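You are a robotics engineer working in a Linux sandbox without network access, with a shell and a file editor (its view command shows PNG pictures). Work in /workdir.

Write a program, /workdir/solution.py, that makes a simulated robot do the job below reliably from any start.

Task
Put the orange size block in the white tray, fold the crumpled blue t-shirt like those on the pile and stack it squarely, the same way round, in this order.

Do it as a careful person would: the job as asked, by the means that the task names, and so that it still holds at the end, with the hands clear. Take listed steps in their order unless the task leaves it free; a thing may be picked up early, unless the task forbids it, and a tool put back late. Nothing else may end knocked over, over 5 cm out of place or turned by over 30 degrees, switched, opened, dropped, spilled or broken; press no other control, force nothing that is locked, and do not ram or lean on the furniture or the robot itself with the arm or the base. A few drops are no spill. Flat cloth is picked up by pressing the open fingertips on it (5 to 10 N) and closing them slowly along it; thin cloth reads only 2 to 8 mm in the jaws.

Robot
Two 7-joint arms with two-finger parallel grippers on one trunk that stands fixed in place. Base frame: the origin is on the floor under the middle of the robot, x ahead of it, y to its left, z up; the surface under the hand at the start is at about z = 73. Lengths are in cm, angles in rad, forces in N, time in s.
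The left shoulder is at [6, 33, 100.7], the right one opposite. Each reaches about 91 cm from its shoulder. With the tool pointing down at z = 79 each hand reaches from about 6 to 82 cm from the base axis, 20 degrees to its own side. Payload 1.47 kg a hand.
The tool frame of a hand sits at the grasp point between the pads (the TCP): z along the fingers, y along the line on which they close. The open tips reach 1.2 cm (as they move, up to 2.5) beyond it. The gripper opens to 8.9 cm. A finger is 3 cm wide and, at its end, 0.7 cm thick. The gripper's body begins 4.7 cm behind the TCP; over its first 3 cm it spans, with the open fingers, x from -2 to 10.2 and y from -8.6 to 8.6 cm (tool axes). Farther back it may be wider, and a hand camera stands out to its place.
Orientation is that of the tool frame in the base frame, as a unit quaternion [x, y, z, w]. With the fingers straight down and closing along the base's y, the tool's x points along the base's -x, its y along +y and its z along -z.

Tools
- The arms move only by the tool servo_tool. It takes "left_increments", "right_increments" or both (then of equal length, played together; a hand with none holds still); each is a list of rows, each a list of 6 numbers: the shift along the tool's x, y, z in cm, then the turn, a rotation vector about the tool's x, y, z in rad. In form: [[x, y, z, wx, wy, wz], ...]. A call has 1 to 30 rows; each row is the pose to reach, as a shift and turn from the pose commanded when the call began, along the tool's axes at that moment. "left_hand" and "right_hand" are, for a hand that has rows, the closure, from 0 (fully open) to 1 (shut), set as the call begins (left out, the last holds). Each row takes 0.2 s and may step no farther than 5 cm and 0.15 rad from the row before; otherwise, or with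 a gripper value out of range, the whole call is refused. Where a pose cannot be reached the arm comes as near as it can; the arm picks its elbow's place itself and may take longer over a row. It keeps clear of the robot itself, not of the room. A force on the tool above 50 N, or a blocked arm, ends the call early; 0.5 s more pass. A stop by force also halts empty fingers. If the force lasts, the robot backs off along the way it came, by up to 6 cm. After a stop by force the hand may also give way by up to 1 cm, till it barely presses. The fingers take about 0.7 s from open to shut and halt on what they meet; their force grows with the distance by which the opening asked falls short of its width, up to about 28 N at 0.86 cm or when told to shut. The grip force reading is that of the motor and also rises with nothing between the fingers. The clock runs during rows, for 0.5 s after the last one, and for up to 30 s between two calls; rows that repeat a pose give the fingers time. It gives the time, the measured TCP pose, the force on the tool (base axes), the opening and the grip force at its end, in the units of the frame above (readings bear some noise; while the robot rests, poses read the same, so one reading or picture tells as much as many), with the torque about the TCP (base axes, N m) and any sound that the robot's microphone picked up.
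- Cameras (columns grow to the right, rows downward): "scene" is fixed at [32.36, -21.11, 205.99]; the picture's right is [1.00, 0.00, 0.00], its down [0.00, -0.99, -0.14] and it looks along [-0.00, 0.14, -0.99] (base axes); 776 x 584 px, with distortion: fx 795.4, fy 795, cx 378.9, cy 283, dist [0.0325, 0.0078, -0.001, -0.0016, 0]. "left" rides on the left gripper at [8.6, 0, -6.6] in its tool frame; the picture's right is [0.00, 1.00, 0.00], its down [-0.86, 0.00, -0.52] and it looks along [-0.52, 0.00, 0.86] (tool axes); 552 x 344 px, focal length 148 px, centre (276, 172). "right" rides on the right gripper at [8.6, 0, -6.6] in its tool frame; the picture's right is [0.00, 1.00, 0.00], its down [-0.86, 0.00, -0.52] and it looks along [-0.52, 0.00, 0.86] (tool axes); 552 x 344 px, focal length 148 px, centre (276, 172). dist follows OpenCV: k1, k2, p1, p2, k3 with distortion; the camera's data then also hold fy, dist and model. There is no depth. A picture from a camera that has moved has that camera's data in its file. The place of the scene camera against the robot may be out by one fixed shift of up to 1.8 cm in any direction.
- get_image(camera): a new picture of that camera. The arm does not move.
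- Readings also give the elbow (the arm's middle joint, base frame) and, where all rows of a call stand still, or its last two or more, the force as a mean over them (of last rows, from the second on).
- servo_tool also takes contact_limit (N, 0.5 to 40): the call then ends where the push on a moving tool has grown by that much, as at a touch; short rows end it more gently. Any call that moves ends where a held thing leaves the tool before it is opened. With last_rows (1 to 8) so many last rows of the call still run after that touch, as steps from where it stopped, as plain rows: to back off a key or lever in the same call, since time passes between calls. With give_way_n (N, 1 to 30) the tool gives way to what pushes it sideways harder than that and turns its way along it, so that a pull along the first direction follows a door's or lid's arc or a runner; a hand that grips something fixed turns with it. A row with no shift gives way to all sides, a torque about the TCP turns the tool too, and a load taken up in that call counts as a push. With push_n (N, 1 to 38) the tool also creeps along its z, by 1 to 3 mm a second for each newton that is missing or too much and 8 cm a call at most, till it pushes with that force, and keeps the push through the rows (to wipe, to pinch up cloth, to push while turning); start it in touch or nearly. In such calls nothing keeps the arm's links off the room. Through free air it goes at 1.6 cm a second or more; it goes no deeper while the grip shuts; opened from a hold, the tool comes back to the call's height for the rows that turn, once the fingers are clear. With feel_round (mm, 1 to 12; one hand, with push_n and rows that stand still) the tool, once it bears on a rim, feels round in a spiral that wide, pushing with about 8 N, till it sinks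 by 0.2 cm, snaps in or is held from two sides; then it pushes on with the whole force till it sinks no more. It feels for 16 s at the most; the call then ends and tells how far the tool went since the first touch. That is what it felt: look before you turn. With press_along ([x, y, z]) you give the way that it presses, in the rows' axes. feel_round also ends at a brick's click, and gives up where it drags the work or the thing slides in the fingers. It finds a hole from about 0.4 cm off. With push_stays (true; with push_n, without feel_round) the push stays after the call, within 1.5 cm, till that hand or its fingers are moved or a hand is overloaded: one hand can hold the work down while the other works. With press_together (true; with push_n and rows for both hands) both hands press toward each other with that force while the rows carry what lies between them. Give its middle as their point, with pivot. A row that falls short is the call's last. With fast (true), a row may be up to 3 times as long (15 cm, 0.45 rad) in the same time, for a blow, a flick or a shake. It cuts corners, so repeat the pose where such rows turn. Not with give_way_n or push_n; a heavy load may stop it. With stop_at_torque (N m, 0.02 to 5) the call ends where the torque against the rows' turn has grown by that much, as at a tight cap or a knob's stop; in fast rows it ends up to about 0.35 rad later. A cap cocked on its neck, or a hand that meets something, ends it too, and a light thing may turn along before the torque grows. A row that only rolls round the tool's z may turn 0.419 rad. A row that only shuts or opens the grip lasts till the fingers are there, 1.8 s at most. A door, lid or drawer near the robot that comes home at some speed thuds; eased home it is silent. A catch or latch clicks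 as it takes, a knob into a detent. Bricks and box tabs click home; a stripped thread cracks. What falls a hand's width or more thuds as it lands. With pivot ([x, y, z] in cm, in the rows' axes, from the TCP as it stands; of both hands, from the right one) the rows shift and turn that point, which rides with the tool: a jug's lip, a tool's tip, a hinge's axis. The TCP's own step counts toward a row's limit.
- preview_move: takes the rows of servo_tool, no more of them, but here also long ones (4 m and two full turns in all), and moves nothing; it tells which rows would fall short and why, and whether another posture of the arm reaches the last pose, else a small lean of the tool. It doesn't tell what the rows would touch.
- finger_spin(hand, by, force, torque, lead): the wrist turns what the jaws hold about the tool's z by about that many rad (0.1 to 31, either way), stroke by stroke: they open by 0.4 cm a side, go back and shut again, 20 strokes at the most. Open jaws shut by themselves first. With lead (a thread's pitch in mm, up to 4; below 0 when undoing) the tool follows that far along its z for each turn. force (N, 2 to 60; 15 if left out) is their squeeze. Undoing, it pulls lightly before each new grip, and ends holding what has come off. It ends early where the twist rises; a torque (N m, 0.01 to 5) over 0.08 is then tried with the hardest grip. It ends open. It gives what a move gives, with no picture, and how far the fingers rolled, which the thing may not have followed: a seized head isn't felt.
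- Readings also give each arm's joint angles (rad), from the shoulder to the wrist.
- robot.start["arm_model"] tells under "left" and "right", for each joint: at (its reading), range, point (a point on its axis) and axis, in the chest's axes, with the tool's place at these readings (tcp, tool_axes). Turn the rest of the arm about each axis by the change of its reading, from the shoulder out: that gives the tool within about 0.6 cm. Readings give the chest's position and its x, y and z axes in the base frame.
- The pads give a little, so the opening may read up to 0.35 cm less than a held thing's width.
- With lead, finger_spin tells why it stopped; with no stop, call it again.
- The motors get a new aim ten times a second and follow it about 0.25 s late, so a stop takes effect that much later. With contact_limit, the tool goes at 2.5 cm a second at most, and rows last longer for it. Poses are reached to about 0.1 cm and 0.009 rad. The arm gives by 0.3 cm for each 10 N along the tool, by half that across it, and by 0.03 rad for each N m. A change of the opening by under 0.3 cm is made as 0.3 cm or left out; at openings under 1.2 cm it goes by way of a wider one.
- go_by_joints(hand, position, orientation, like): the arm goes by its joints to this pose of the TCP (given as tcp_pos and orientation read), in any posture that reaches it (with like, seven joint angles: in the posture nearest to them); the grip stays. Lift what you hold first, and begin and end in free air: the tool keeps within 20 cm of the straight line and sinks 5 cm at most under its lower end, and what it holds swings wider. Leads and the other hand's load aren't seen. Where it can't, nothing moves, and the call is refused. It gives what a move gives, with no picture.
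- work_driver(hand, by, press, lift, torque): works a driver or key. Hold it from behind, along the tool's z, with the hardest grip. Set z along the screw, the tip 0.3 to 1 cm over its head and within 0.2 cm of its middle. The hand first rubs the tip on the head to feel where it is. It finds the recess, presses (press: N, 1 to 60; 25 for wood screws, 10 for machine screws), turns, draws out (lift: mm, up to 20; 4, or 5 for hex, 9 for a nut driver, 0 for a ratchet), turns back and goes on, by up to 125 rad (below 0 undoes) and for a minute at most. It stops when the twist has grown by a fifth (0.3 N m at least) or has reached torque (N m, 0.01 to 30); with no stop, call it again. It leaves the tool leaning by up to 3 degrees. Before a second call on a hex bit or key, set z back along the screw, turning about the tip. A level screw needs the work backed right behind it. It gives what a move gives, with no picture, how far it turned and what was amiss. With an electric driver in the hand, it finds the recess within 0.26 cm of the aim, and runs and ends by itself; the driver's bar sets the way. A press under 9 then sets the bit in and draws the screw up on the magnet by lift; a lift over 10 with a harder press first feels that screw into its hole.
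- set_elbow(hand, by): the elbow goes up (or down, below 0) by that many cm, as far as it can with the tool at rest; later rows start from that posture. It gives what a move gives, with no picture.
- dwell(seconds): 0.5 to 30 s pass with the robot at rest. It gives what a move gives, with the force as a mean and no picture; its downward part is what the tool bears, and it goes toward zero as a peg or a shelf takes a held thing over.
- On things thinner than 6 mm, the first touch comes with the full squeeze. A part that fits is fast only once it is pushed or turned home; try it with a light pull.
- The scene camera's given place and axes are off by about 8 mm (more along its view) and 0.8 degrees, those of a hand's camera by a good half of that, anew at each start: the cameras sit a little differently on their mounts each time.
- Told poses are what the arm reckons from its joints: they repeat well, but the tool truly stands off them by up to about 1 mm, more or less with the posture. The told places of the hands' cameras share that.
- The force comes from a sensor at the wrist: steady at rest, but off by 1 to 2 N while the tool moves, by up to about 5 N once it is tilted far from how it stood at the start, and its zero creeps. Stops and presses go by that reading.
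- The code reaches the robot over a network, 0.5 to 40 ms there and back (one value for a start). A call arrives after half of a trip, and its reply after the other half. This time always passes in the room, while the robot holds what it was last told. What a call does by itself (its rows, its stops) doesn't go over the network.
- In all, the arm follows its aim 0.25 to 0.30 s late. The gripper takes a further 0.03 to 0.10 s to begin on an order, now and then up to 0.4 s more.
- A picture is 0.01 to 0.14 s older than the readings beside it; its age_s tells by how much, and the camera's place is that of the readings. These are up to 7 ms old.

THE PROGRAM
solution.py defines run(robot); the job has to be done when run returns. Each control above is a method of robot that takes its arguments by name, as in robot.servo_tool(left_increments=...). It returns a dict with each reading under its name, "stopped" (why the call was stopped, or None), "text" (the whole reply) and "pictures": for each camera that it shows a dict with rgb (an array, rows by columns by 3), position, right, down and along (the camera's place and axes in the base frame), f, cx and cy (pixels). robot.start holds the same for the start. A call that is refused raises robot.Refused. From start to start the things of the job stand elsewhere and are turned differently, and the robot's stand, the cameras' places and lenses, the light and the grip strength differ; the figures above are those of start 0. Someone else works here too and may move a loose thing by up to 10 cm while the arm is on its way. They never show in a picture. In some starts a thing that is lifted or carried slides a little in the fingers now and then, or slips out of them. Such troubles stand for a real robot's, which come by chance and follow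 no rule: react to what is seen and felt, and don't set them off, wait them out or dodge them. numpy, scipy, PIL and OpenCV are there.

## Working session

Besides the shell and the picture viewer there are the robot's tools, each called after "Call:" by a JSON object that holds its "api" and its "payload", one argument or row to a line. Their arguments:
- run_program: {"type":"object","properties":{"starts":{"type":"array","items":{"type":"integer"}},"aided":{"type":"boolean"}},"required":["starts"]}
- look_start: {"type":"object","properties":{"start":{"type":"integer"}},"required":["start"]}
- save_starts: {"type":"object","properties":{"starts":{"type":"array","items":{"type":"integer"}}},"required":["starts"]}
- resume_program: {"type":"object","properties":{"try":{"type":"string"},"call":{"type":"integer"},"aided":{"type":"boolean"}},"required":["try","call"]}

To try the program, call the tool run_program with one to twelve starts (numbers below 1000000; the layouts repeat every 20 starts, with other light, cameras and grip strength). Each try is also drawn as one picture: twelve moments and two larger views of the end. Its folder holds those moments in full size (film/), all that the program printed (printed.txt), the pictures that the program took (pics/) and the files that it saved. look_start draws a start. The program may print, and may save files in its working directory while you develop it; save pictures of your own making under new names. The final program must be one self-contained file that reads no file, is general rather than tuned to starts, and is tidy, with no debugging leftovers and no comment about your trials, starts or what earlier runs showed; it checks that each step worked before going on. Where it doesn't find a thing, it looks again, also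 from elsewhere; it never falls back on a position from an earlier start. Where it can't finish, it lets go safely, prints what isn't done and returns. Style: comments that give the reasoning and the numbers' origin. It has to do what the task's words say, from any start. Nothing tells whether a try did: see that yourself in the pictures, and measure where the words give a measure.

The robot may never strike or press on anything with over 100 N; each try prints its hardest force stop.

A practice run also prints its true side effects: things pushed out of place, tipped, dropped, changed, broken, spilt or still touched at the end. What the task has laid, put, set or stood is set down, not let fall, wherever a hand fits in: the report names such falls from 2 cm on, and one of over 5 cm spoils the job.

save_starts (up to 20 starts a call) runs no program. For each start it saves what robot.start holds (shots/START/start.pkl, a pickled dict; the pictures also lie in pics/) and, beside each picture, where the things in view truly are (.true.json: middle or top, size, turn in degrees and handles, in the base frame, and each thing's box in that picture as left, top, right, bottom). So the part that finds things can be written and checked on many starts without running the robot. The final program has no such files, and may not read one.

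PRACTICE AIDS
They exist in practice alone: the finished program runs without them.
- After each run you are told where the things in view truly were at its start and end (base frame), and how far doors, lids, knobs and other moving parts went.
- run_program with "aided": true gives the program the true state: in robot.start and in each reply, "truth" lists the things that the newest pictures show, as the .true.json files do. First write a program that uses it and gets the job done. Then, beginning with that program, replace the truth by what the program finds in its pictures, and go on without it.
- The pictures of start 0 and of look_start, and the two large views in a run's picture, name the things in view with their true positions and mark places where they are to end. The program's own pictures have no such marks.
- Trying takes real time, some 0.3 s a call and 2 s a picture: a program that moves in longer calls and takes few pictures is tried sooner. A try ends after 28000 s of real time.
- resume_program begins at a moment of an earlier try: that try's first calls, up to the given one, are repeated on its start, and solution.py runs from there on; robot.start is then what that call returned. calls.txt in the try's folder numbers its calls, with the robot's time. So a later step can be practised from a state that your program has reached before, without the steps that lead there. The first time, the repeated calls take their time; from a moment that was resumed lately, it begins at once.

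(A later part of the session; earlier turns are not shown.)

View /workdir/dev/a.png

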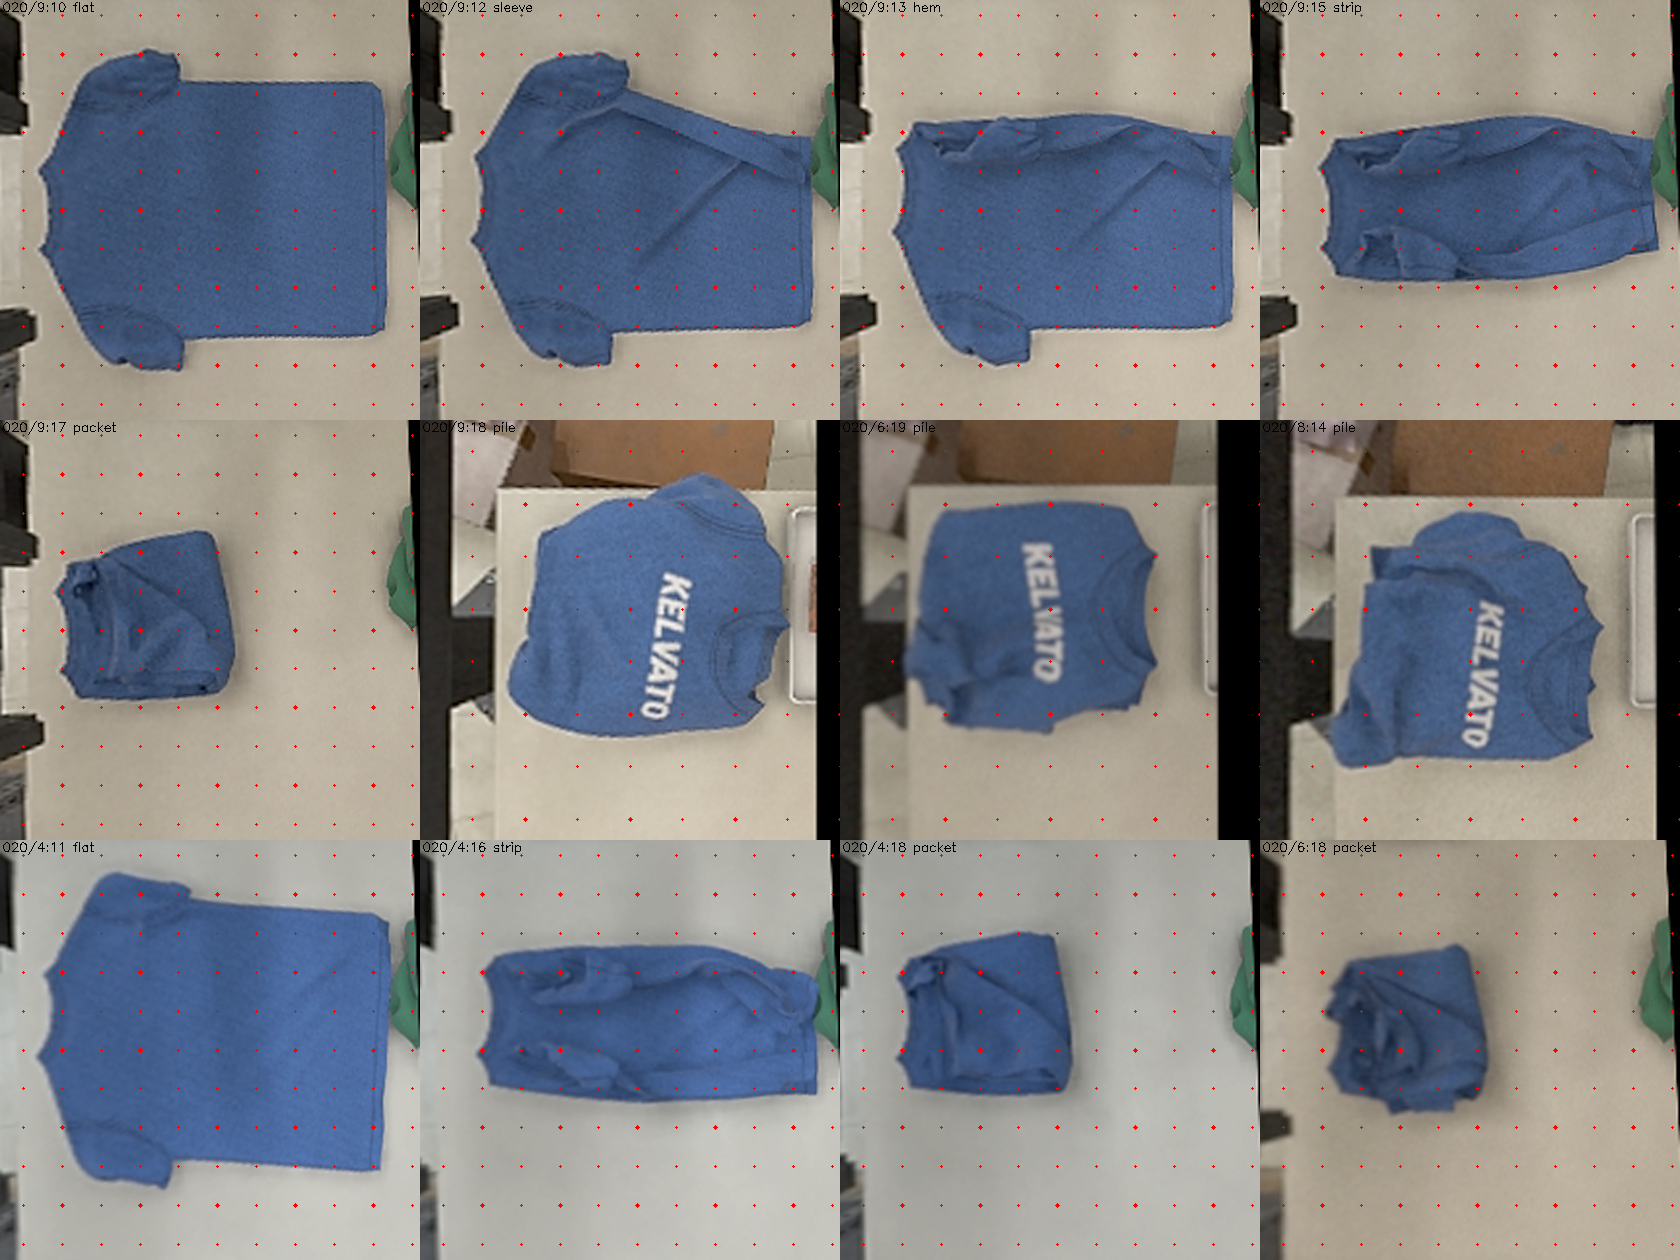

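```bash
cd /workdir; wc -l dev/main.py; sed -n 1,420p dev/main.py
```

```text
776 dev/main.py
"""Put the size block in the tray, then fold the crumpled t-shirt and stack it on the pile.

The shirt is shaken out by hanging it from points of its outline and laying it down again, until
it lies flat, face down, with its collar towards the robot. Its sides are folded in, the hem is
folded up to the shoulders, and the packet is lifted by that fold and laid on the pile, which
turns it face up with the collar away from the robot. Lengths are in cm, angles in degrees.
"""
import cv2
import numpy as np
from scipy.ndimage import gaussian_filter1d, map_coordinates
from scipy.optimize import least_squares
from scipy.spatial.transform import Rotation

TABLE = 73.0
SHOULDER = {'left': np.array([6., 33., 100.7]), 'right': np.array([6., -33., 100.7])}
MIRROR = {'left': 1, 'right': -1}  # the right arm's joints count the other way round
TIP = 2.5            # nearly shut fingertips stand this far beyond the TCP
OPENING = 8.9
MIDDLE = -30.        # y of the middle of the bare table, between the two piles
NEAR, FAR = 25., 71.  # x of the table's near edge and of the end of its bare part
LEFT = 21.           # y of the table's left edge

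# The shirt's pattern, measured flat: (way from the neck points towards the hem, way sideways).
LENGTH, HALF_WIDTH = 43.5, 16.25
NECKLINE = [(1.3, 7), (0, 5.4), (1.1, 3.8), (1.6, 0), (1.1, -3.8), (0, -5.4), (1.3, -7)]
SHOULDERS = [(3.7, 11.7), *NECKLINE, (3.7, -11.7)]
HEM = [(31, -HALF_WIDTH), (LENGTH, -HALF_WIDTH), (LENGTH, HALF_WIDTH), (31, HALF_WIDTH)]
# A shirt of the pile, in the same coordinates.
FOLDED_LENGTH, FOLDED_HALF_WIDTH, FOLDED_HEIGHT = 22.9, 9.45, 2.1
FOLDED = [(FOLDED_LENGTH, -FOLDED_HALF_WIDTH), (FOLDED_LENGTH, FOLDED_HALF_WIDTH),
          (2.5, FOLDED_HALF_WIDTH), *NECKLINE, (2.5, -FOLDED_HALF_WIDTH), (FOLDED_LENGTH - 1, -FOLDED_HALF_WIDTH)]
BLOCK_SIZE, BLOCK_HEIGHT = (7., 3.5), 2.8
TRAY_SIZE, TRAY_HEIGHT = (20., 10.), 2.2


class Setback(Exception):
    """A step did not work; the caller looks again and goes on from what it sees."""


def unit(angle):
    return np.array([np.cos(np.radians(angle)), np.sin(np.radians(angle))])


def heading(vector):
    return np.degrees(np.arctan2(vector[1], vector[0]))


def wrap(angle, period=360.):
    return (angle + period / 2) % period - period / 2


def norm(vector):
    return np.linalg.norm(vector, axis=-1)


# ---------------------------------------------------------------------------------------- arms
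# A hand's stance is [x, y, z of the fingertips, facing, lean x, lean y]. Facing is the heading of
# the camera's side, so the fingers close across it; lean (rad) is where the fingers point.

def bearing(hand, point):
    return heading(np.asarray(point[:2]) - SHOULDER[hand][:2])


def tool_axes(facing, lean):
    turn = Rotation.from_rotvec([lean[1], -lean[0], 0]) * Rotation.from_euler('z', facing, degrees=True)
    return turn.as_matrix() @ np.diag([1., -1., -1.])


def stance(hand, tip, facing, level=False, least=0.):
    """The stance that leans no more than reach demands; level keeps both fingertips equally high."""
    way = bearing(hand, tip)
    if level:
        way = facing if np.cos(np.radians(facing - way)) > 0 else facing + 180
    for angle in np.radians(np.arange(0, 82, 2)):
        # A lean with the camera's side down moves the wrist away from the other hand.
        lean = angle * unit(way) - np.radians(least) * unit(facing)
        along = tool_axes(facing, lean)[:, 2]
        # The wrist joint lies 24.7 behind the TCP and 7.6 off its axis; 62 leaves the elbow bent.
        gap = SHOULDER[hand] - (np.asarray(tip) - (TIP + 24.7) * along)
        if np.hypot(gap @ along, norm(np.cross(gap, along)) - 7.6) < 62:
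            break
    # The lowest corner of the gripper's body must stay above the table.
    if tip[2] + (tool_axes(facing, lean) @ [10.2, 0, -4.7 - TIP])[2] < TABLE + 1.5:
        raise Setback(f'the {hand} hand cannot reach there')
    # A leaning finger meets the table with its edge, which lies lower than its middle.
    return np.array([*tip[:2], tip[2] + 1.2 * np.sin(norm(lean)), facing, *lean])


class Hands:
    REST = {'left': (38., 28., 101.), 'right': (52., MIDDLE - 1, 110.5)}

    def __init__(self, robot):
        self.robot, self.now = robot, robot.start

    def pose(self, hand):
        return np.array(self.now[hand + '_tcp_pos']), Rotation.from_quat(self.now[hand + '_orientation']).as_matrix()

    def stance(self, hand):
        tcp, axes = self.pose(hand)
        along = axes[:, 2]
        lean = unit(heading(along)) * np.arccos(min(1, -along[2]))
        facing = -heading(tool_axes(0, lean).T @ axes[:, 0])
        # The last joint tells which way round the wrist is wound.
        wound = bearing(hand, tcp) + MIRROR[hand] * np.degrees(self.now[hand + '_joint angles'][6])
        return np.array([*(tcp + TIP * along), wound + wrap(facing - wound), *lean])

    def gap(self, hand):
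        return self.now[hand + '_finger_gap']

    def raised(self, hand, by):
        return self.stance(hand) + [0, 0, by, 0, 0, 0]

    def move(self, paths, step=4.5, gap=None, **options):
        """Take the hands together through their lists of stances; gap sets the jaws at the outset."""
        rows = {hand: [self.stance(hand)] for hand in paths}
        for goals in zip(*paths.values()):
            ways = [goal - rows[hand][-1] for hand, goal in zip(paths, goals)]
            turns = [np.hypot(np.radians(way[3]), norm(way[4:])) for way in ways]
            count = int(np.ceil(max(*(norm(way[:3]) / step for way in ways), max(turns) / .135, 1e-6)))
            for hand, goal in zip(paths, goals):
                rows[hand] += list(np.linspace(rows[hand][-1], goal, count + 1)[1:])
        for first in range(1, len(rows[hand]), 30):
            order = dict(options)
            for hand in paths:
                tcp, axes = self.pose(hand)
                order[hand + '_increments'] = increments = []
                for row in rows[hand][first:first + 30]:
                    goal = tool_axes(row[3], row[4:])
                    shift = axes.T @ (row[:3] - TIP * goal[:, 2] - tcp)
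                    increments.append([*shift.tolist(), *Rotation.from_matrix(axes.T @ goal).as_rotvec().tolist()])
                if gap is not None:
                    order[hand + '_hand'] = 1 - gap / OPENING
            self.now = self.robot.servo_tool(**order)
            if 'contact_limit' in options:
                continue
            if self.now['stopped']:
                raise Setback(self.now['stopped'])
            for hand in paths:
                if norm(self.stance(hand)[:3] - rows[hand][first:first + 30][-1][:3]) > 2.5:
                    raise Setback(f'the {hand} arm fell short')

    def jaws(self, hands, gap, rows=1, **options):
        for hand in hands:
            options.update({hand + '_increments': [[0.] * 6] * rows, hand + '_hand': 1 - gap / OPENING})
        self.now = self.robot.servo_tool(**options)

    def resting(self, hand):
        return stance(hand, self.REST[hand], bearing(hand, self.REST[hand]))

    def unwind(self, hand):
        """Go to rest by the joints, elbow up and wrist in the middle of its range."""
        rest = self.resting(hand)
        axes = tool_axes(rest[3], rest[4:])
        self.now = self.robot.go_by_joints(
            hand=hand, position=(rest[:3] - TIP * axes[:, 2]).tolist(),
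            orientation=Rotation.from_matrix(axes).as_quat().tolist(),
            like=[-MIRROR[hand] * float(np.radians(rest[3])), .1, 0, 1.4, 0, 1.3, 0])

    def withdraw(self):
        """Both hands to rest, straight up at first; the right camera then overlooks the table."""
        paths = {}
        for hand in SHOULDER:
            here, rest = self.stance(hand), self.resting(hand)
            if norm(here[:3] - rest[:3]) > 2 or abs(here[3] - rest[3]) > 5:
                paths[hand] = [self.raised(hand, np.clip(TABLE + 12 - here[2], 0, 9)), rest]
        if paths:
            self.move(paths)
        # Left to itself an elbow drifts inwards from move to move, until the arms are in each other's way.
        for hand in paths:
            if abs(self.now[hand + '_joint angles'][2]) > .85:
                self.unwind(hand)

    def let_go(self):
        """Lower whatever is still held to the table, open, and come to rest in a known posture."""
        holding = [hand for hand in SHOULDER if .05 < self.gap(hand) < 1.5]
        try:
            if holding:
                self.move({hand: [stance(hand, [*self.stance(hand)[:2], TABLE + 8], self.stance(hand)[3])]
                           for hand in holding})
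        except Setback:
            pass
        self.jaws(SHOULDER, 4.)
        try:
            self.withdraw()
        except Setback:
            pass
        for hand in SHOULDER:
            self.unwind(hand)

    def look(self, hand):
        return self.robot.get_image(camera=hand)['pictures'][hand]

    def pinch(self, spots, gap=3.5, surface=TABLE, thickness=.7, least=0.):
        """Pinch up cloth at spots, {hand: (xy, facing)}: press with 7 N and shut while pressing."""
        over = {hand: stance(hand, [*xy, surface + thickness], facing, True, least)
                for hand, (xy, facing) in spots.items()}
        self.move({hand: [goal + [0, 0, 9, 0, 0, 0], goal] for hand, goal in over.items()}, gap=gap)
        # The tool goes no deeper while the jaws shut, so the push has to be there beforehand.
        for _ in range(4):
            self.jaws(spots, gap, rows=3, push_n=7)
            if all(-self.pose(hand)[1][:, 2] @ self.now[hand + '_force'] > 5 for hand in spots):
                break
        self.jaws(spots, 0, rows=2, push_n=7)
        self.check_hold(spots)

    def check_hold(self, hands):
        # Empty jaws read 0, a single layer reads 0.1 or more.
        for hand in hands:
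            if self.gap(hand) < .05:
                raise Setback(f'the {hand} hand holds no cloth')

    def carry(self, paths, step=4.):
        self.move(paths, step, gap=0)
        self.check_hold(paths)


# -------------------------------------------------------------------------------------- seeing

class TopView:
    """A hand camera's picture, redrawn as a map of the level z, in colours relative to the table's."""
    CELL = .25
    X, Y = np.meshgrid(np.arange(10, 95, CELL), np.arange(-75, 35, CELL))

    def __init__(self, picture, z):
        ray = np.stack([self.X, self.Y, np.full_like(self.X, z)], -1) - picture['position']
        depth = np.maximum(ray @ np.array(picture['along']), .1)
        column = picture['cx'] + picture['f'] * (ray @ np.array(picture['right'])) / depth - .5
        row = picture['cy'] + picture['f'] * (ray @ np.array(picture['down'])) / depth - .5
        self.rgb = cv2.remap(picture['rgb'], column.astype(np.float32), row.astype(np.float32), cv2.INTER_CUBIC)
        colour = cv2.GaussianBlur(self.rgb.astype(np.float32), (0, 0), .7) + 5
        # Most of what is bright and pale in front of the robot is the table.
        pale = (colour.min(-1) > 70) & (colour.max(-1) < 1.5 * colour.min(-1))
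        pale &= (self.X > NEAR) & (self.X < 85) & (self.Y < LEFT)
        if pale.sum() < 200:
            raise Setback('the table is not in view')
        self.red, self.green, self.blue = np.moveaxis(colour / np.median(colour[pale], 0), -1, 0)
        # Log of blue over red: 0 on the table, 0.1 on the tray, 0.95 on the shirts, -1.5 on the block.
        self.tint = np.log(self.blue / self.red)
        self.cloth = (self.tint > .33) & (self.blue > 1.18 * self.green) & (self.blue > .2)

    @classmethod
    def place(cls, cells):
        return np.asarray(cells) * cls.CELL + [cls.X[0, 0], cls.Y[0, 0]]

    @classmethod
    def cell(cls, points):
        return (np.asarray(points) - [cls.X[0, 0], cls.Y[0, 0]]) / cls.CELL

    @classmethod
    def within(cls, frame, along, across):
        """Mask of the cells that lie in the given ranges of a frame's coordinates."""
        u, v = np.moveaxis(frame.local(np.stack([cls.X, cls.Y], -1)), -1, 0)
        return (u > along[0]) & (u < along[1]) & (v > across[0]) & (v < across[1])

    def shows_print(self, frame):
        """The white print lies on the chest, 9 to 16 from the neck, and covers some 25 square cm."""
        chest = self.within(frame, (8, 17), (-6.5, 6.5))
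        return np.sum(self.red[chest] > 1.8 * np.percentile(self.red[chest], 40)) * self.CELL ** 2 > 6


class Frame:
    """Where a pattern lies on the table, and how far (rms) the outline strays from it."""

    def __init__(self, origin, angle, misfit=0.):
        self.origin, self.angle, self.misfit = np.asarray(origin, float), wrap(angle), misfit
        self.axes = np.array([unit(angle), unit(angle + 90)])

    def world(self, points):
        return self.origin + np.asarray(points) @ self.axes

    def local(self, points):
        return (np.asarray(points) - self.origin) @ self.axes.T


def resample(points, step):
    points = np.asarray(points, float)
    way = np.r_[0, np.cumsum(norm(np.diff(points, axis=0)))]
    return np.stack([np.interp(np.arange(0, way[-1], step), way, axis) for axis in points.T], -1)


class Patch:
    """The largest patch of a mask, with its outline in anticlockwise steps of 0.5 cm."""
    STEP = .5

    def __init__(self, mask, name, least_area):
        mask = cv2.morphologyEx(mask.astype(np.uint8), cv2.MORPH_OPEN, np.ones((2, 2), np.uint8), anchor=(0, 0))
        contours = cv2.findContours(mask, cv2.RETR_EXTERNAL, cv2.CHAIN_APPROX_NONE)[0]
        contour = max(contours, key=cv2.contourArea, default=np.zeros((1, 1, 2), np.int32))
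        self.area = cv2.contourArea(contour) * TopView.CELL ** 2
        if self.area < least_area:
            raise Setback(f'the {name} is not in view')
        if cv2.contourArea(contour, oriented=True) < 0:
            contour = contour[::-1]
        filled = cv2.drawContours(np.zeros_like(mask), [contour], -1, 1, -1)
        self.points = TopView.place(np.argwhere(filled)[:, ::-1])
        self.middle = self.points.mean(0)
        line = gaussian_filter1d(TopView.place(contour[:, 0]), 1, axis=0, mode='wrap')
        self.outline = resample(np.vstack([line, line[:1]]), self.STEP)
        depth = [cv2.distanceTransform(m, cv2.DIST_L2, cv2.DIST_MASK_PRECISE) for m in (filled, 1 - filled)]
        self.depths = cv2.GaussianBlur(depth[0] - depth[1], (0, 0), .8) * TopView.CELL

    def depth(self, points):
        """How far points lie inside the outline."""
        return map_coordinates(self.depths, TopView.cell(points).T[::-1], order=1, mode='nearest')

    def refine(self, pattern, frame):
        model = resample(pattern, self.STEP)
        best = least_squares(lambda p: self.depth(Frame(p[:2], p[2]).world(model)), [*frame.origin, frame.angle],
                             loss='soft_l1', f_scale=.4, x_scale=[1, 1, 5], max_nfev=25)
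        return Frame(best.x[:2], best.x[2], np.sqrt(np.mean(best.fun ** 2)))

    def matches(self, pattern, count=4):
        """The frames in which a stretch of the outline follows the pattern, the best first."""
        model = resample(pattern, self.STEP) @ [1, 1j]
        line = self.outline @ [1, 1j]
        starts = np.arange(len(line))
        stretches = line[(starts[:, None] + np.arange(len(model))) % len(line)]
        middles = stretches.mean(1)
        turns = np.exp(1j * np.angle((stretches - middles[:, None]) @ np.conj(model - model.mean())))
        origins = middles - turns * model.mean()
        errors = np.mean(abs(stretches - origins[:, None] - turns[:, None] * model) ** 2, 1)
        dips = starts[(errors <= np.roll(errors, 1)) & (errors < np.roll(errors, -1))]
        frames = [self.refine(pattern, Frame([origins[i].real, origins[i].imag], np.angle(turns[i], deg=True)))
                  for i in dips[np.argsort(errors[dips])][:count]]
        return sorted(frames, key=lambda frame: frame.misfit)

    def farthest(self, way, near=None, radius=4.):
        """The point of the outline that lies farthest along a direction, if asked only near a point."""
        line = self.outline
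        if near is not None:
            distance = norm(line - near)
            line = line[distance < max(radius, distance.min() + 1)]
        return line[np.argmax(line @ way)]

    def ends(self):
        """The point of the outline farthest from the middle, and the one farthest from that."""
        first = self.outline[np.argmax(norm(self.outline - self.middle))]
        return first, self.outline[np.argmax(norm(self.outline - first))]

    def inside(self, point, radius=3.):
        """The middle of the cloth round a point of the outline: near the edge, and safely on the cloth."""
        return self.points[norm(self.points - point) < radius].mean(0)

    def edge(self, frame, along, side):
        """How far the patch reaches to one side of a frame's axis, at some way along it."""
        local = frame.local(self.points)
        band = local[abs(local[:, 0] - along) < .75, 1]
        if not len(band):
            raise Setback('the shirt is shorter than it should be')
        return np.percentile(side * band, 99.5) + TopView.CELL / 2


def find_block(view):
    """The orange patch whose size is nearest the block's; glare pales it, so its colour is judged loosely."""
    orange = (view.tint < -.25) & (view.red > .45) & (view.red > 1.15 * view.green)
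    best = (3., None)
    for contour in cv2.findContours(orange.astype(np.uint8), cv2.RETR_EXTERNAL, cv2.CHAIN_APPROX_NONE)[0]:
        middle, size, angle = cv2.minAreaRect(view.place(contour[:, 0]).astype(np.float32))
        error = norm(np.sort(size)[::-1] - BLOCK_SIZE)
        if error < best[0] and middle[0] > NEAR - 3:
            best = (error, Frame(middle, angle if size[0] > size[1] else angle + 90))
    if best[1] is None:
        raise Setback('the orange block is not in view')
    return best[1]


def find_tray(view):
    """The rectangle of the tray's size that covers the most white and has the most table round it."""
    visible = (view.blue > .55) & (abs(view.tint - .05) < .15) & (view.X > NEAR) & (view.Y < LEFT)
    white = np.where(visible, np.clip((view.tint - .05) * 20, -1, 1), 0).astype(np.float32)
    white[(view.blue < .95) & (white > 0)] = 0
    u, v = np.meshgrid(*[np.arange(-56, 57) * view.CELL] * 2)
    best = (0, None)
    for angle in range(0, 180, 4):
        outside = (abs(Frame([0, 0], angle).local(np.stack([u, v], -1))) - np.array(TRAY_SIZE) / 2).max(-1)
        kernel = np.where(outside < 0, 1., -1. * (outside < 1.5)) * view.CELL ** 2
        score = cv2.filter2D(white, -1, kernel.astype(np.float32), borderType=cv2.BORDER_CONSTANT)
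        _, top, _, cell = cv2.minMaxLoc(score)
        if top > best[0]:
            best = (top, Frame(view.place(cell), angle))
    if best[0] < 60:
        raise Setback('the white tray is not in view')
    return best[1]


# ----------------------------------------------------------------------------------------- job

class Job:
    def __init__(self, robot):
        self.hands = Hands(robot)
        self.refused = robot.Refused
        self.pile_top = TABLE + 2 * FOLDED_HEIGHT
        self.pile = None
        self.laid = None
        self.random = np.random.default_rng(0)

    # ---- the block

    def overlook_pile(self, attempt=0):
        """A picture of the pile and the tray from the left hand, from a new place on each attempt."""
        shift = 5 * unit(120 * attempt) * (attempt > 0)
        self.hands.move({'left': [self.hands.raised('left', 4), stance('left', [*([38, 8] + shift), 105], -150)]})
        return self.hands.look('left')

    def locate_block(self, picture):
        """The block's frame and the height of what it lies on: the pile if cloth surrounds it."""
        view = TopView(picture, self.pile_top + BLOCK_HEIGHT)
        block = find_block(view)
        if view.cloth[view.within(block, (-5, 5), (-3.5, 3.5))].mean() > .15:
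            return block, self.pile_top
        return find_block(TopView(picture, TABLE + BLOCK_HEIGHT)), TABLE

    def block_in_tray(self, picture):
        tray = find_tray(TopView(picture, TABLE + TRAY_HEIGHT))
        along, across = abs(tray.local(self.locate_block(picture)[0].origin))
        return along < 6.5 and across < 3

    def move_block(self, picture):
        hands = self.hands
        block, surface = self.locate_block(picture)
```

```bash
cd /workdir; sed -n 420,800p dev/main.py
```

```text
        block, surface = self.locate_block(picture)
        tray = find_tray(TopView(picture, TABLE + TRAY_HEIGHT))
        # Things get moved while the arm travels, so hover and look until the block lies where expected.
        for _ in range(5):
            facing = -90 + wrap(block.angle + 90, 180)
            hands.move({'left': [stance('left', [*block.origin, surface + 9], facing)]}, gap=6.5)
            aim = block
            block, surface = self.locate_block(hands.look('left'))
            if norm(block.origin - aim.origin) < 1.2 and abs(wrap(block.angle - aim.angle, 180)) < 8:
                break
        else:
            raise Setback('the block does not lie still')
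        # At this opening the tips end 0.5 short of where they are when shut, so they just clear the surface.
        hands.move({'left': [stance('left', [*block.origin, surface + height], facing) for height in (4, .6)]}, 2.5)
        hands.jaws(['left'], 0)
        if not 2.8 < hands.gap('left') < 4.2:
            raise Setback('the block is not between the jaws')
        # Carry it just clear of the pile and the rim, in case it slips.
        height = max(surface, TABLE + TRAY_HEIGHT) + 1.8
        hands.move({'left': [hands.raised('left', height - surface - .6)]}, 2)
        for _ in range(4):
            facing = -90 + wrap(tray.angle + 90, 180)
            hands.move({'left': [stance('left', [*tray.origin, height], facing)]}, 3.5)
            aim, tray = tray, find_tray(TopView(hands.look('left'), TABLE + TRAY_HEIGHT))
            note('tray', aim.origin, tray.origin, tray.angle)
            if (abs(aim.local(tray.origin)) < (4, 1.5)).all():
                break
        else:
            raise Setback('the tray does not stand still')
        if hands.gap('left') < 2.8:
            raise Setback('the block slipped out')
        hands.move({'left': [stance('left', [*aim.origin, TABLE + 2.2], facing)]}, 1.5)
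        hands.move({'left': [hands.raised('left', -2.2)]}, .3, contact_limit=3)
        hands.jaws(['left'], 5.2)
        hands.move({'left': [hands.raised('left', 8)]}, 3)

    def put_block_in_tray(self):
        picture = self.hands.look('left')
        for attempt in range(6):
            try:
                if self.block_in_tray(picture):
                    return True
                self.move_block(picture)
                picture = self.overlook_pile()
            except Setback as setback:
                note('SETBACK', setback)
                self.put_block_down()
                picture = self.overlook_pile(attempt + 1)
        return False

    def put_block_down(self):
        hands = self.hands
        if hands.stance('left')[2] < TABLE + 10:
            if hands.now['left_finger_force'] > 5 and hands.gap('left') > 2:
                hands.move({'left': [hands.raised('left', -7)]}, .4, contact_limit=3)
            hands.jaws(['left'], 6.5)
            hands.move({'left': [hands.raised('left', 6)]})

    # ---- looking at the shirts

    def locate_pile(self):
        """The frame of the top shirt, seen by the camera that also sees the packet, so its errors cancel."""
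        spot = np.array([36., 4.]) if self.pile is None else self.pile.world([12, 0]) - [4, 0]
        self.hands.move({'right': [stance('right', [*spot, 107], 0)]})
        view = TopView(self.hands.look('right'), self.pile_top - 1)
        patch = Patch(view.cloth & (view.Y > spot[1] - 22), 'pile', 300)
        frame = patch.matches(FOLDED)[0]
        note('pile', frame.origin, frame.angle, frame.misfit, view=view, lines=[frame.world(FOLDED)])
        return view, patch, frame

    def survey(self, z=TABLE + .4):
        self.hands.withdraw()
        view = TopView(self.hands.look('right'), z)
        # Seen from the side, the pile's top seems to lie farther off; its foot stands where it is.
        pile = view.within(self.pile, (-8, FOLDED_LENGTH + 8), (-25, FOLDED_HALF_WIDTH + 2.5))
        return view, Patch(view.cloth & ~pile, 'crumpled shirt', 60)

    # ---- spreading the shirt

    def streak(self, shirt, tip):
        """Hang the shirt from one tip and draw it out across the table: the far end is then a corner."""
        spot = shirt.inside(tip)
        own = bearing('right', spot)
        facing = own + wrap(heading(tip - shirt.inside(tip, 8)) - own, 180)
        if spot[0] > FAR - 10:
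            facing = own + wrap(facing - own + 180, 360)
        self.hands.pinch({'right': (spot, facing)}, gap=4, thickness=1.2)
        # No two points of the shirt lie more than 49 apart.
        start, end = np.array([57., -11.]), np.array([37., -53.])
        path = [self.hands.raised('right', 12), stance('right', [*(spot + start) / 2, TABLE + 45], 20),
                stance('right', [*start, TABLE + 51], 20), stance('right', [*start, TABLE + 48], 20),
                stance('right', [*(start + end) / 2, TABLE + 25], 20), stance('right', [*end, TABLE + 2.5], 20)]
        self.hands.carry({'right': path}, 4.5)
        self.hands.jaws(['right'], 4)

    @staticmethod
    def reaches(left, right):
        """Whether the left hand reaches its point and the arms stay 11 apart, seen from above."""
        arm = np.linspace(SHOULDER['right'][:2], right, 30)
        other = np.linspace(SHOULDER['left'][:2], left, 30)
        return norm(left - SHOULDER['left'][:2]) < 82 and norm(arm[:, None] - other).min() > 11

    def share(self, points):
        """Two points in the order in which the left and the right hand can take them, if they can."""
        pairs = sorted([points, points[::-1]], key=lambda pair: -pair[0][1])
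        return next((pair for pair in pairs if self.reaches(*pair)), None)

    def hold(self, left, right, drop, end_turn=-90.):
        """Pinch two points and hang the shirt from them. Returns a function that gives both stances for
        the middle of the hands, their height and the heading from the left hand to the right one."""
        span, turn = norm(right - left), -90 + wrap(heading(right - left) + 90)
        # The jaws close across the line between the hands. The left camera faces the right hand, which lets
        # that arm lean far; the right one faces it too unless that would wind up the wrist or is too tight.
        back = 180 if span > 26 and max(turn, end_turn) < -50 or turn < -130 else 0
        # Far out, the left hand has to face nearly the way it leans.
        own = bearing('left', left)
        skew = np.clip(turn, own - 17, own + 17) - turn if norm(left - SHOULDER['left'][:2]) > 64 else 0
        self.hands.pinch({'left': (left, turn + skew), 'right': (right, turn + back)})

        def both(middle, height, turn, skew=0.):
            half = unit(turn) * span / 2
            return (stance('left', [*(middle - half), TABLE + height], turn + skew),
                    stance('right', [*(middle + half), TABLE + height], turn + back))

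        start, goal = (left + right) / 2, np.array([44., MIDDLE + 3])
        self.follow([both(start, 10, turn, skew)] +
                    [both(start + f * (goal - start), 10 + f * (drop - 5), turn + f * (end_turn - turn), (1 - f) * skew)
                     for f in (.33, .67, 1)])
        return both

    def follow(self, pairs, step=4.):
        self.hands.carry({'left': [pair[0] for pair in pairs], 'right': [pair[1] for pair in pairs]}, step)

    def lay(self, left, right, drop, start, way):
        """Hang the shirt from two points and lay it from x = start, away from the robot (way 1) or towards
        it (-1). The hands sink as fast as they go on, so the cloth is neither dragged nor doubled."""
        both = self.hold(left, right, drop)
        heights = [drop + 4, drop + 1, *np.linspace(drop - 1, 2.5, 5), 1.2]
        ways = [0, 0, *np.linspace(2.5, drop - .5, 5), drop + 1.5]
        self.follow([both(np.array([start + way * x, MIDDLE]), height, -90) for x, height in zip(ways, heights)])
        self.hands.jaws(SHOULDER, 4)
        return np.array([start + way * ways[-1], MIDDLE])

    # Each of the next three notes where the hands let go, headed the way in which the hem is to be expected.

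    def stretch(self, left, right, way):
        # Between points as far apart as the sleeves' ends the shirt hangs only 32 deep.
        drop = np.interp(norm(left - right), (32, 43), (LENGTH - 4, 32))
        self.laid = Frame(self.lay(left, right, drop, (NEAR + FAR) / 2 - way * (drop + 1.5) / 2, way), 90 + 90 * way)

    def lay_from_hem(self, left, right):
        self.laid = Frame(self.lay(left, right, LENGTH - 2, NEAR, 1), 0)

    def quarter_turn(self, left, right):
        """Half of the way of a near hem to the far side. The hands cannot cross, so they put it down on the
        left, along x, where either hand reaches either corner and they can change places."""
        both = self.hold(left, right, LENGTH - 2, end_turn=-180)
        edge = min(self.pile.world([along, FOLDED_HALF_WIDTH])[1] for along in (0, FOLDED_LENGTH)) - 7
        way = [(-27, 42), (-30, 30), (-30, 17), (edge - 5, 5), (edge, 1.2)]
        self.follow([both(np.array([44, y]), height, -180) for y, height in way])
        self.hands.jaws(SHOULDER, 4)
        self.laid = Frame([44, edge], 90)

    def find_hem(self, shirt):
        """The shirt's frame as its hem gives it. Where one is expected, a corner may be tucked under."""
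        if self.laid and shirt.area > 780:
            beyond = self.laid.local(shirt.outline)[:, 0].max()
            hem = shirt.refine(HEM, Frame(self.laid.world([beyond - LENGTH, 0]), self.laid.angle))
            if hem.misfit < 1.7 and abs(wrap(hem.angle - self.laid.angle)) < 10:
                return hem
        hem = shirt.matches(HEM)[0]
        return hem if hem.misfit < .6 else None

    @staticmethod
    def hem_spots(shirt, hem):
        return [shirt.inside(shirt.farthest(hem.axes.T @ (1, side), hem.world([LENGTH, side * HALF_WIDTH])), 3.7)
                for side in (1, -1)]

    def side_spots(self, shirt):
        """Two corners that lie opposite have been laid down, so a third one sticks out at the side. With
        the farther of the two it makes a side of the shirt, mostly the one from sleeve to sleeve."""
        aside = self.laid.local(shirt.outline)[:, 0]
        tips = [shirt.farthest(self.laid.axes.T @ (-.7, side)) for side in (1, -1)]
        pairs = [(point, tip) for point in shirt.outline[aside > .8 * aside.max()] for tip in tips]
        return [shirt.inside(point) for point in max(pairs, key=lambda pair: norm(pair[0] - pair[1]))]

    @staticmethod
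    def flat_frame(shirt, hem):
        """The shirt's frame if the hem is whole, the neck lies where it belongs and both sleeves are out."""
        neck = shirt.refine(SHOULDERS, hem)
        along, across = hem.local(neck.origin)
        frame = Frame(neck.origin, heading(hem.world([LENGTH, 0]) - neck.origin))
        sideways = frame.local(shirt.outline)[:, 1]
        note('flat?', neck.misfit, hem.misfit, along, across, neck.origin, neck.angle, hem.angle, sideways.max(), sideways.min())
        if neck.misfit < .45 and hem.misfit < .6 and abs(along) < 1.6 and abs(across) < 3 \
                and min(sideways.max(), -sideways.min()) > HALF_WIDTH + 2:
            return frame
        return None

    @staticmethod
    def sleeve_spots(shirt, hem):
        return [shirt.inside(shirt.farthest(hem.axes.T @ (-.4, side))) for side in (1, -1)]

    def next_move(self, view, shirt, done):
        """The name of the move that brings the shirt nearer to lying flat, and its arguments.

        The rim of cloth beyond a pinch stays doubled back if the shirt turns over in the hands. It falls
        out of a sleeve but stays in a hem, so the shirt is only ever turned over by its sleeves."""
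        hem = self.find_hem(shirt)
        if hem and 'streak' in done[-9:]:
            corners, sleeves = self.hem_spots(shirt, hem), self.share(self.sleeve_spots(shirt, hem))
            if done[-1] == 'lay_from_hem':
                if view.shows_print(hem):
                    return sleeves and ('stretch', *sleeves, 1)
                flat = self.flat_frame(shirt, hem)
                if flat:
                    return 'flat', flat
            elif abs(hem.angle) > 135 and self.reaches(*corners[::-1]):
                return 'quarter_turn', *corners[::-1]
            elif self.reaches(*corners):
                return 'lay_from_hem', *corners
            return sleeves and ('stretch', *sleeves, -1)
        if done[-1] == 'streak':
            ends = shirt.ends()
            spots = norm(ends[0] - ends[1]) > 42 and self.share([shirt.inside(end) for end in ends])
            return spots and ('stretch', *spots, 1)
        if done[-1] == 'stretch' and done[-3:] != ['stretch'] * 3:
            spots = self.share(self.side_spots(shirt))
            return spots and ('stretch', *spots, -1)
        return None

    def spread(self, done=None):
        """Handle the shirt until it lies flat, face down, collar near. Returns its frame."""
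        done = done or ['streak', 'start']
        for _ in range(13):
            view, shirt = self.survey()
            move = self.next_move(view, shirt, done)
            if not move:
                # After a streak its free end, on the left, is the better one to go on with.
                ends = shirt.ends()
                tip = max(ends, key=lambda end: end[1]) if done[-1] == 'streak' else ends[0]
                if done[-4:] == ['streak'] * 4 and self.random.random() < .5:
                    tip = shirt.farthest(unit(self.random.uniform(0, 360)))
                move = 'streak', shirt, tip
            hem = self.find_hem(shirt) or shirt.matches(HEM)[0]; note('spread', move[0], f'hem {hem.misfit:.2f} ends {norm(np.subtract(*shirt.ends())):.1f} area {shirt.area:.0f}', view=view, lines=[hem.world(SHOULDERS), hem.world(HEM)], marks=[m for m in move if isinstance(m, np.ndarray)])
            if move[0] == 'flat':
                return move[1]
            self.laid = None
            try:
                getattr(self, move[0])(*move[1:])
                done.append(move[0])
            except (Setback, self.refused) as setback:
                note('SETBACK', setback)
                self.hands.let_go()
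                done.append('setback')
        raise Setback('the shirt would not lie flat')

    # ---- folding

    def track(self, frame):
        """Look again and follow the shirt by its neck and hem, which the side folds leave in place."""
        view, shirt = self.survey()
        neck = shirt.refine([(2, 8.2), *NECKLINE, (2, -8.2)], frame)
        if neck.misfit > .5 or norm(neck.origin - frame.origin) > 5:
            raise Setback('the collar is out of place')
        return view, shirt, Frame(neck.origin, frame.angle)

    def fold_over(self, spot, facing, shift):
        """Pinch an edge with the right hand and turn it over in a low arc."""
        self.hands.pinch({'right': (spot, facing)})
        size = norm(shift) / 2
        self.hands.carry({'right': [
            stance('right', [*(spot + shift * (1 - np.cos(t)) / 2), TABLE + .2 + .75 * size * np.sin(t) + .35 * t], facing)
            for t in np.linspace(0, np.pi, 7)[1:]]}, 3)
        self.hands.jaws(['right'], 3.5)

    def fold_sides(self, frame):
        for side in (1, -1):
            view, shirt, frame = self.track(frame)
            inward = -side * frame.axes[1]
            corner = shirt.farthest(frame.axes.T @ (1, side), frame.world([LENGTH, side * HALF_WIDTH]), 6)
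            spot = shirt.inside(corner, 3.7)
            note('hem corner', side, frame.origin, frame.local(corner), view=view, marks=[spot])
            # The jaws close along the corner's diagonal, with the camera turned away from the far things.
            self.fold_over(spot, frame.angle + side * 135, inward * 10.2)
            view, shirt, frame = self.track(frame)
            reach = min(shirt.edge(frame, 9, side), 18) - 1.6
            spot = frame.world([9, side * reach])
            note('sleeve', side, frame.origin, reach, view=view, marks=[spot])
            self.fold_over(spot, frame.angle, inward * (2 * (reach - FOLDED_HALF_WIDTH) - 1.2))
        return frame

    def fold_hem(self, frame):
        view, shirt, frame = self.track(frame)
        edges = np.array([[shirt.edge(frame, along, side) for along in (5, 10, 15, 20, 25, 30, 35, 40)] for side in (1, -1)])
        note('strip', frame.origin, edges.round(1).tolist(), view=view)
        corners = [shirt.farthest(frame.axes.T @ (1, side), frame.world([LENGTH, side * FOLDED_HALF_WIDTH]), 6) for side in (1, -1)]
        spots = [corner - frame.axes.T @ (1.9, side * 2) for corner, side in zip(corners, (1, -1))]
        facings = (frame.angle - 45, frame.angle - 90)
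        self.hands.pinch(dict(zip(SHOULDER, zip(spots, facings))))
        shift = frame.world([6.3, (edges[0, :2] - edges[1, :2]).mean() / 2]) - np.mean(spots, 0)
        paths = {}
        for hand, spot in zip(SHOULDER, spots):
            here = self.hands.stance(hand)
            paths[hand] = [np.array([*(spot + f * shift), TABLE + height, *here[3:]])
                           for f, height in ((.1, 5), (.3, 11), (.5, 14.5), (.7, 11.5), (.9, 6), (1, 3.3))]
        self.hands.carry(paths, 3)
        self.hands.jaws(SHOULDER, 3.5)
        return frame

    def stack(self, frame):
        self.hands.withdraw()
        self.pile = self.locate_pile()[2]
        view, packet = self.survey(TABLE + 1.5)
        local = frame.local(packet.points)
        length = np.percentile(local[abs(local[:, 1]) < 6, 0], 99.7)
        edges = [packet.edge(frame, length - 2.5, side) for side in (1, -1)]
        spots = [frame.world([length - 2, side * (edge - 2.2)]) for side, edge in zip((1, -1), edges)]
        note('packet', length, edges, view=view, marks=spots)
        self.hands.pinch({'left': (spots[0], frame.angle + 90), 'right': (spots[1], frame.angle - 90)}, 4, thickness=2.5, least=8)
        span = norm(spots[0] - spots[1])

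        def both(middle, z, angle):
            return [stance(hand, [*(middle + unit(angle + turn) * span / 2), z], angle + turn, least=8)
                    for hand, turn in (('left', 90), ('right', -90))]

        start, angle, top = np.mean(spots, 0), wrap(self.pile.angle + 180), self.pile_top
        self.follow([both(start - frame.axes[0] * back, TABLE + height, frame.angle)
                     for back, height in ((3, 6), (9, 17), (10, 26))] +
                    [both(self.pile.world([-3, 0]), top + 26, angle)])
        self.follow([both(self.pile.world([along, 0]), top + height, angle)
                     for along, height in ((-3, 23), (0, 20), (6, 16), (13, 10), (18.5, 4.5), (FOLDED_LENGTH - 2, 2.2))], 2)
        self.hands.jaws(SHOULDER, 3.5)
        self.hands.withdraw()
        self.pile_top += FOLDED_HEIGHT
        self.locate_pile()

    def do(self):
        if not self.put_block_in_tray():
            return 'the block is not in the tray and the shirt is not folded'
        self.hands.unwind('right')
        self.hands.withdraw()
        self.pile = self.locate_pile()[2]
        self.stack(self.fold_hem(self.fold_sides(self.spread())))
        self.hands.withdraw()
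        return None


def run(robot):
    job = Job(robot)
    try:
        left_over = job.do()
    except (Setback, robot.Refused) as setback:
        left_over = f'the shirt is not stacked: {setback}'
        job.hands.let_go()
    if left_over:
        print('Not done:', left_over)
```

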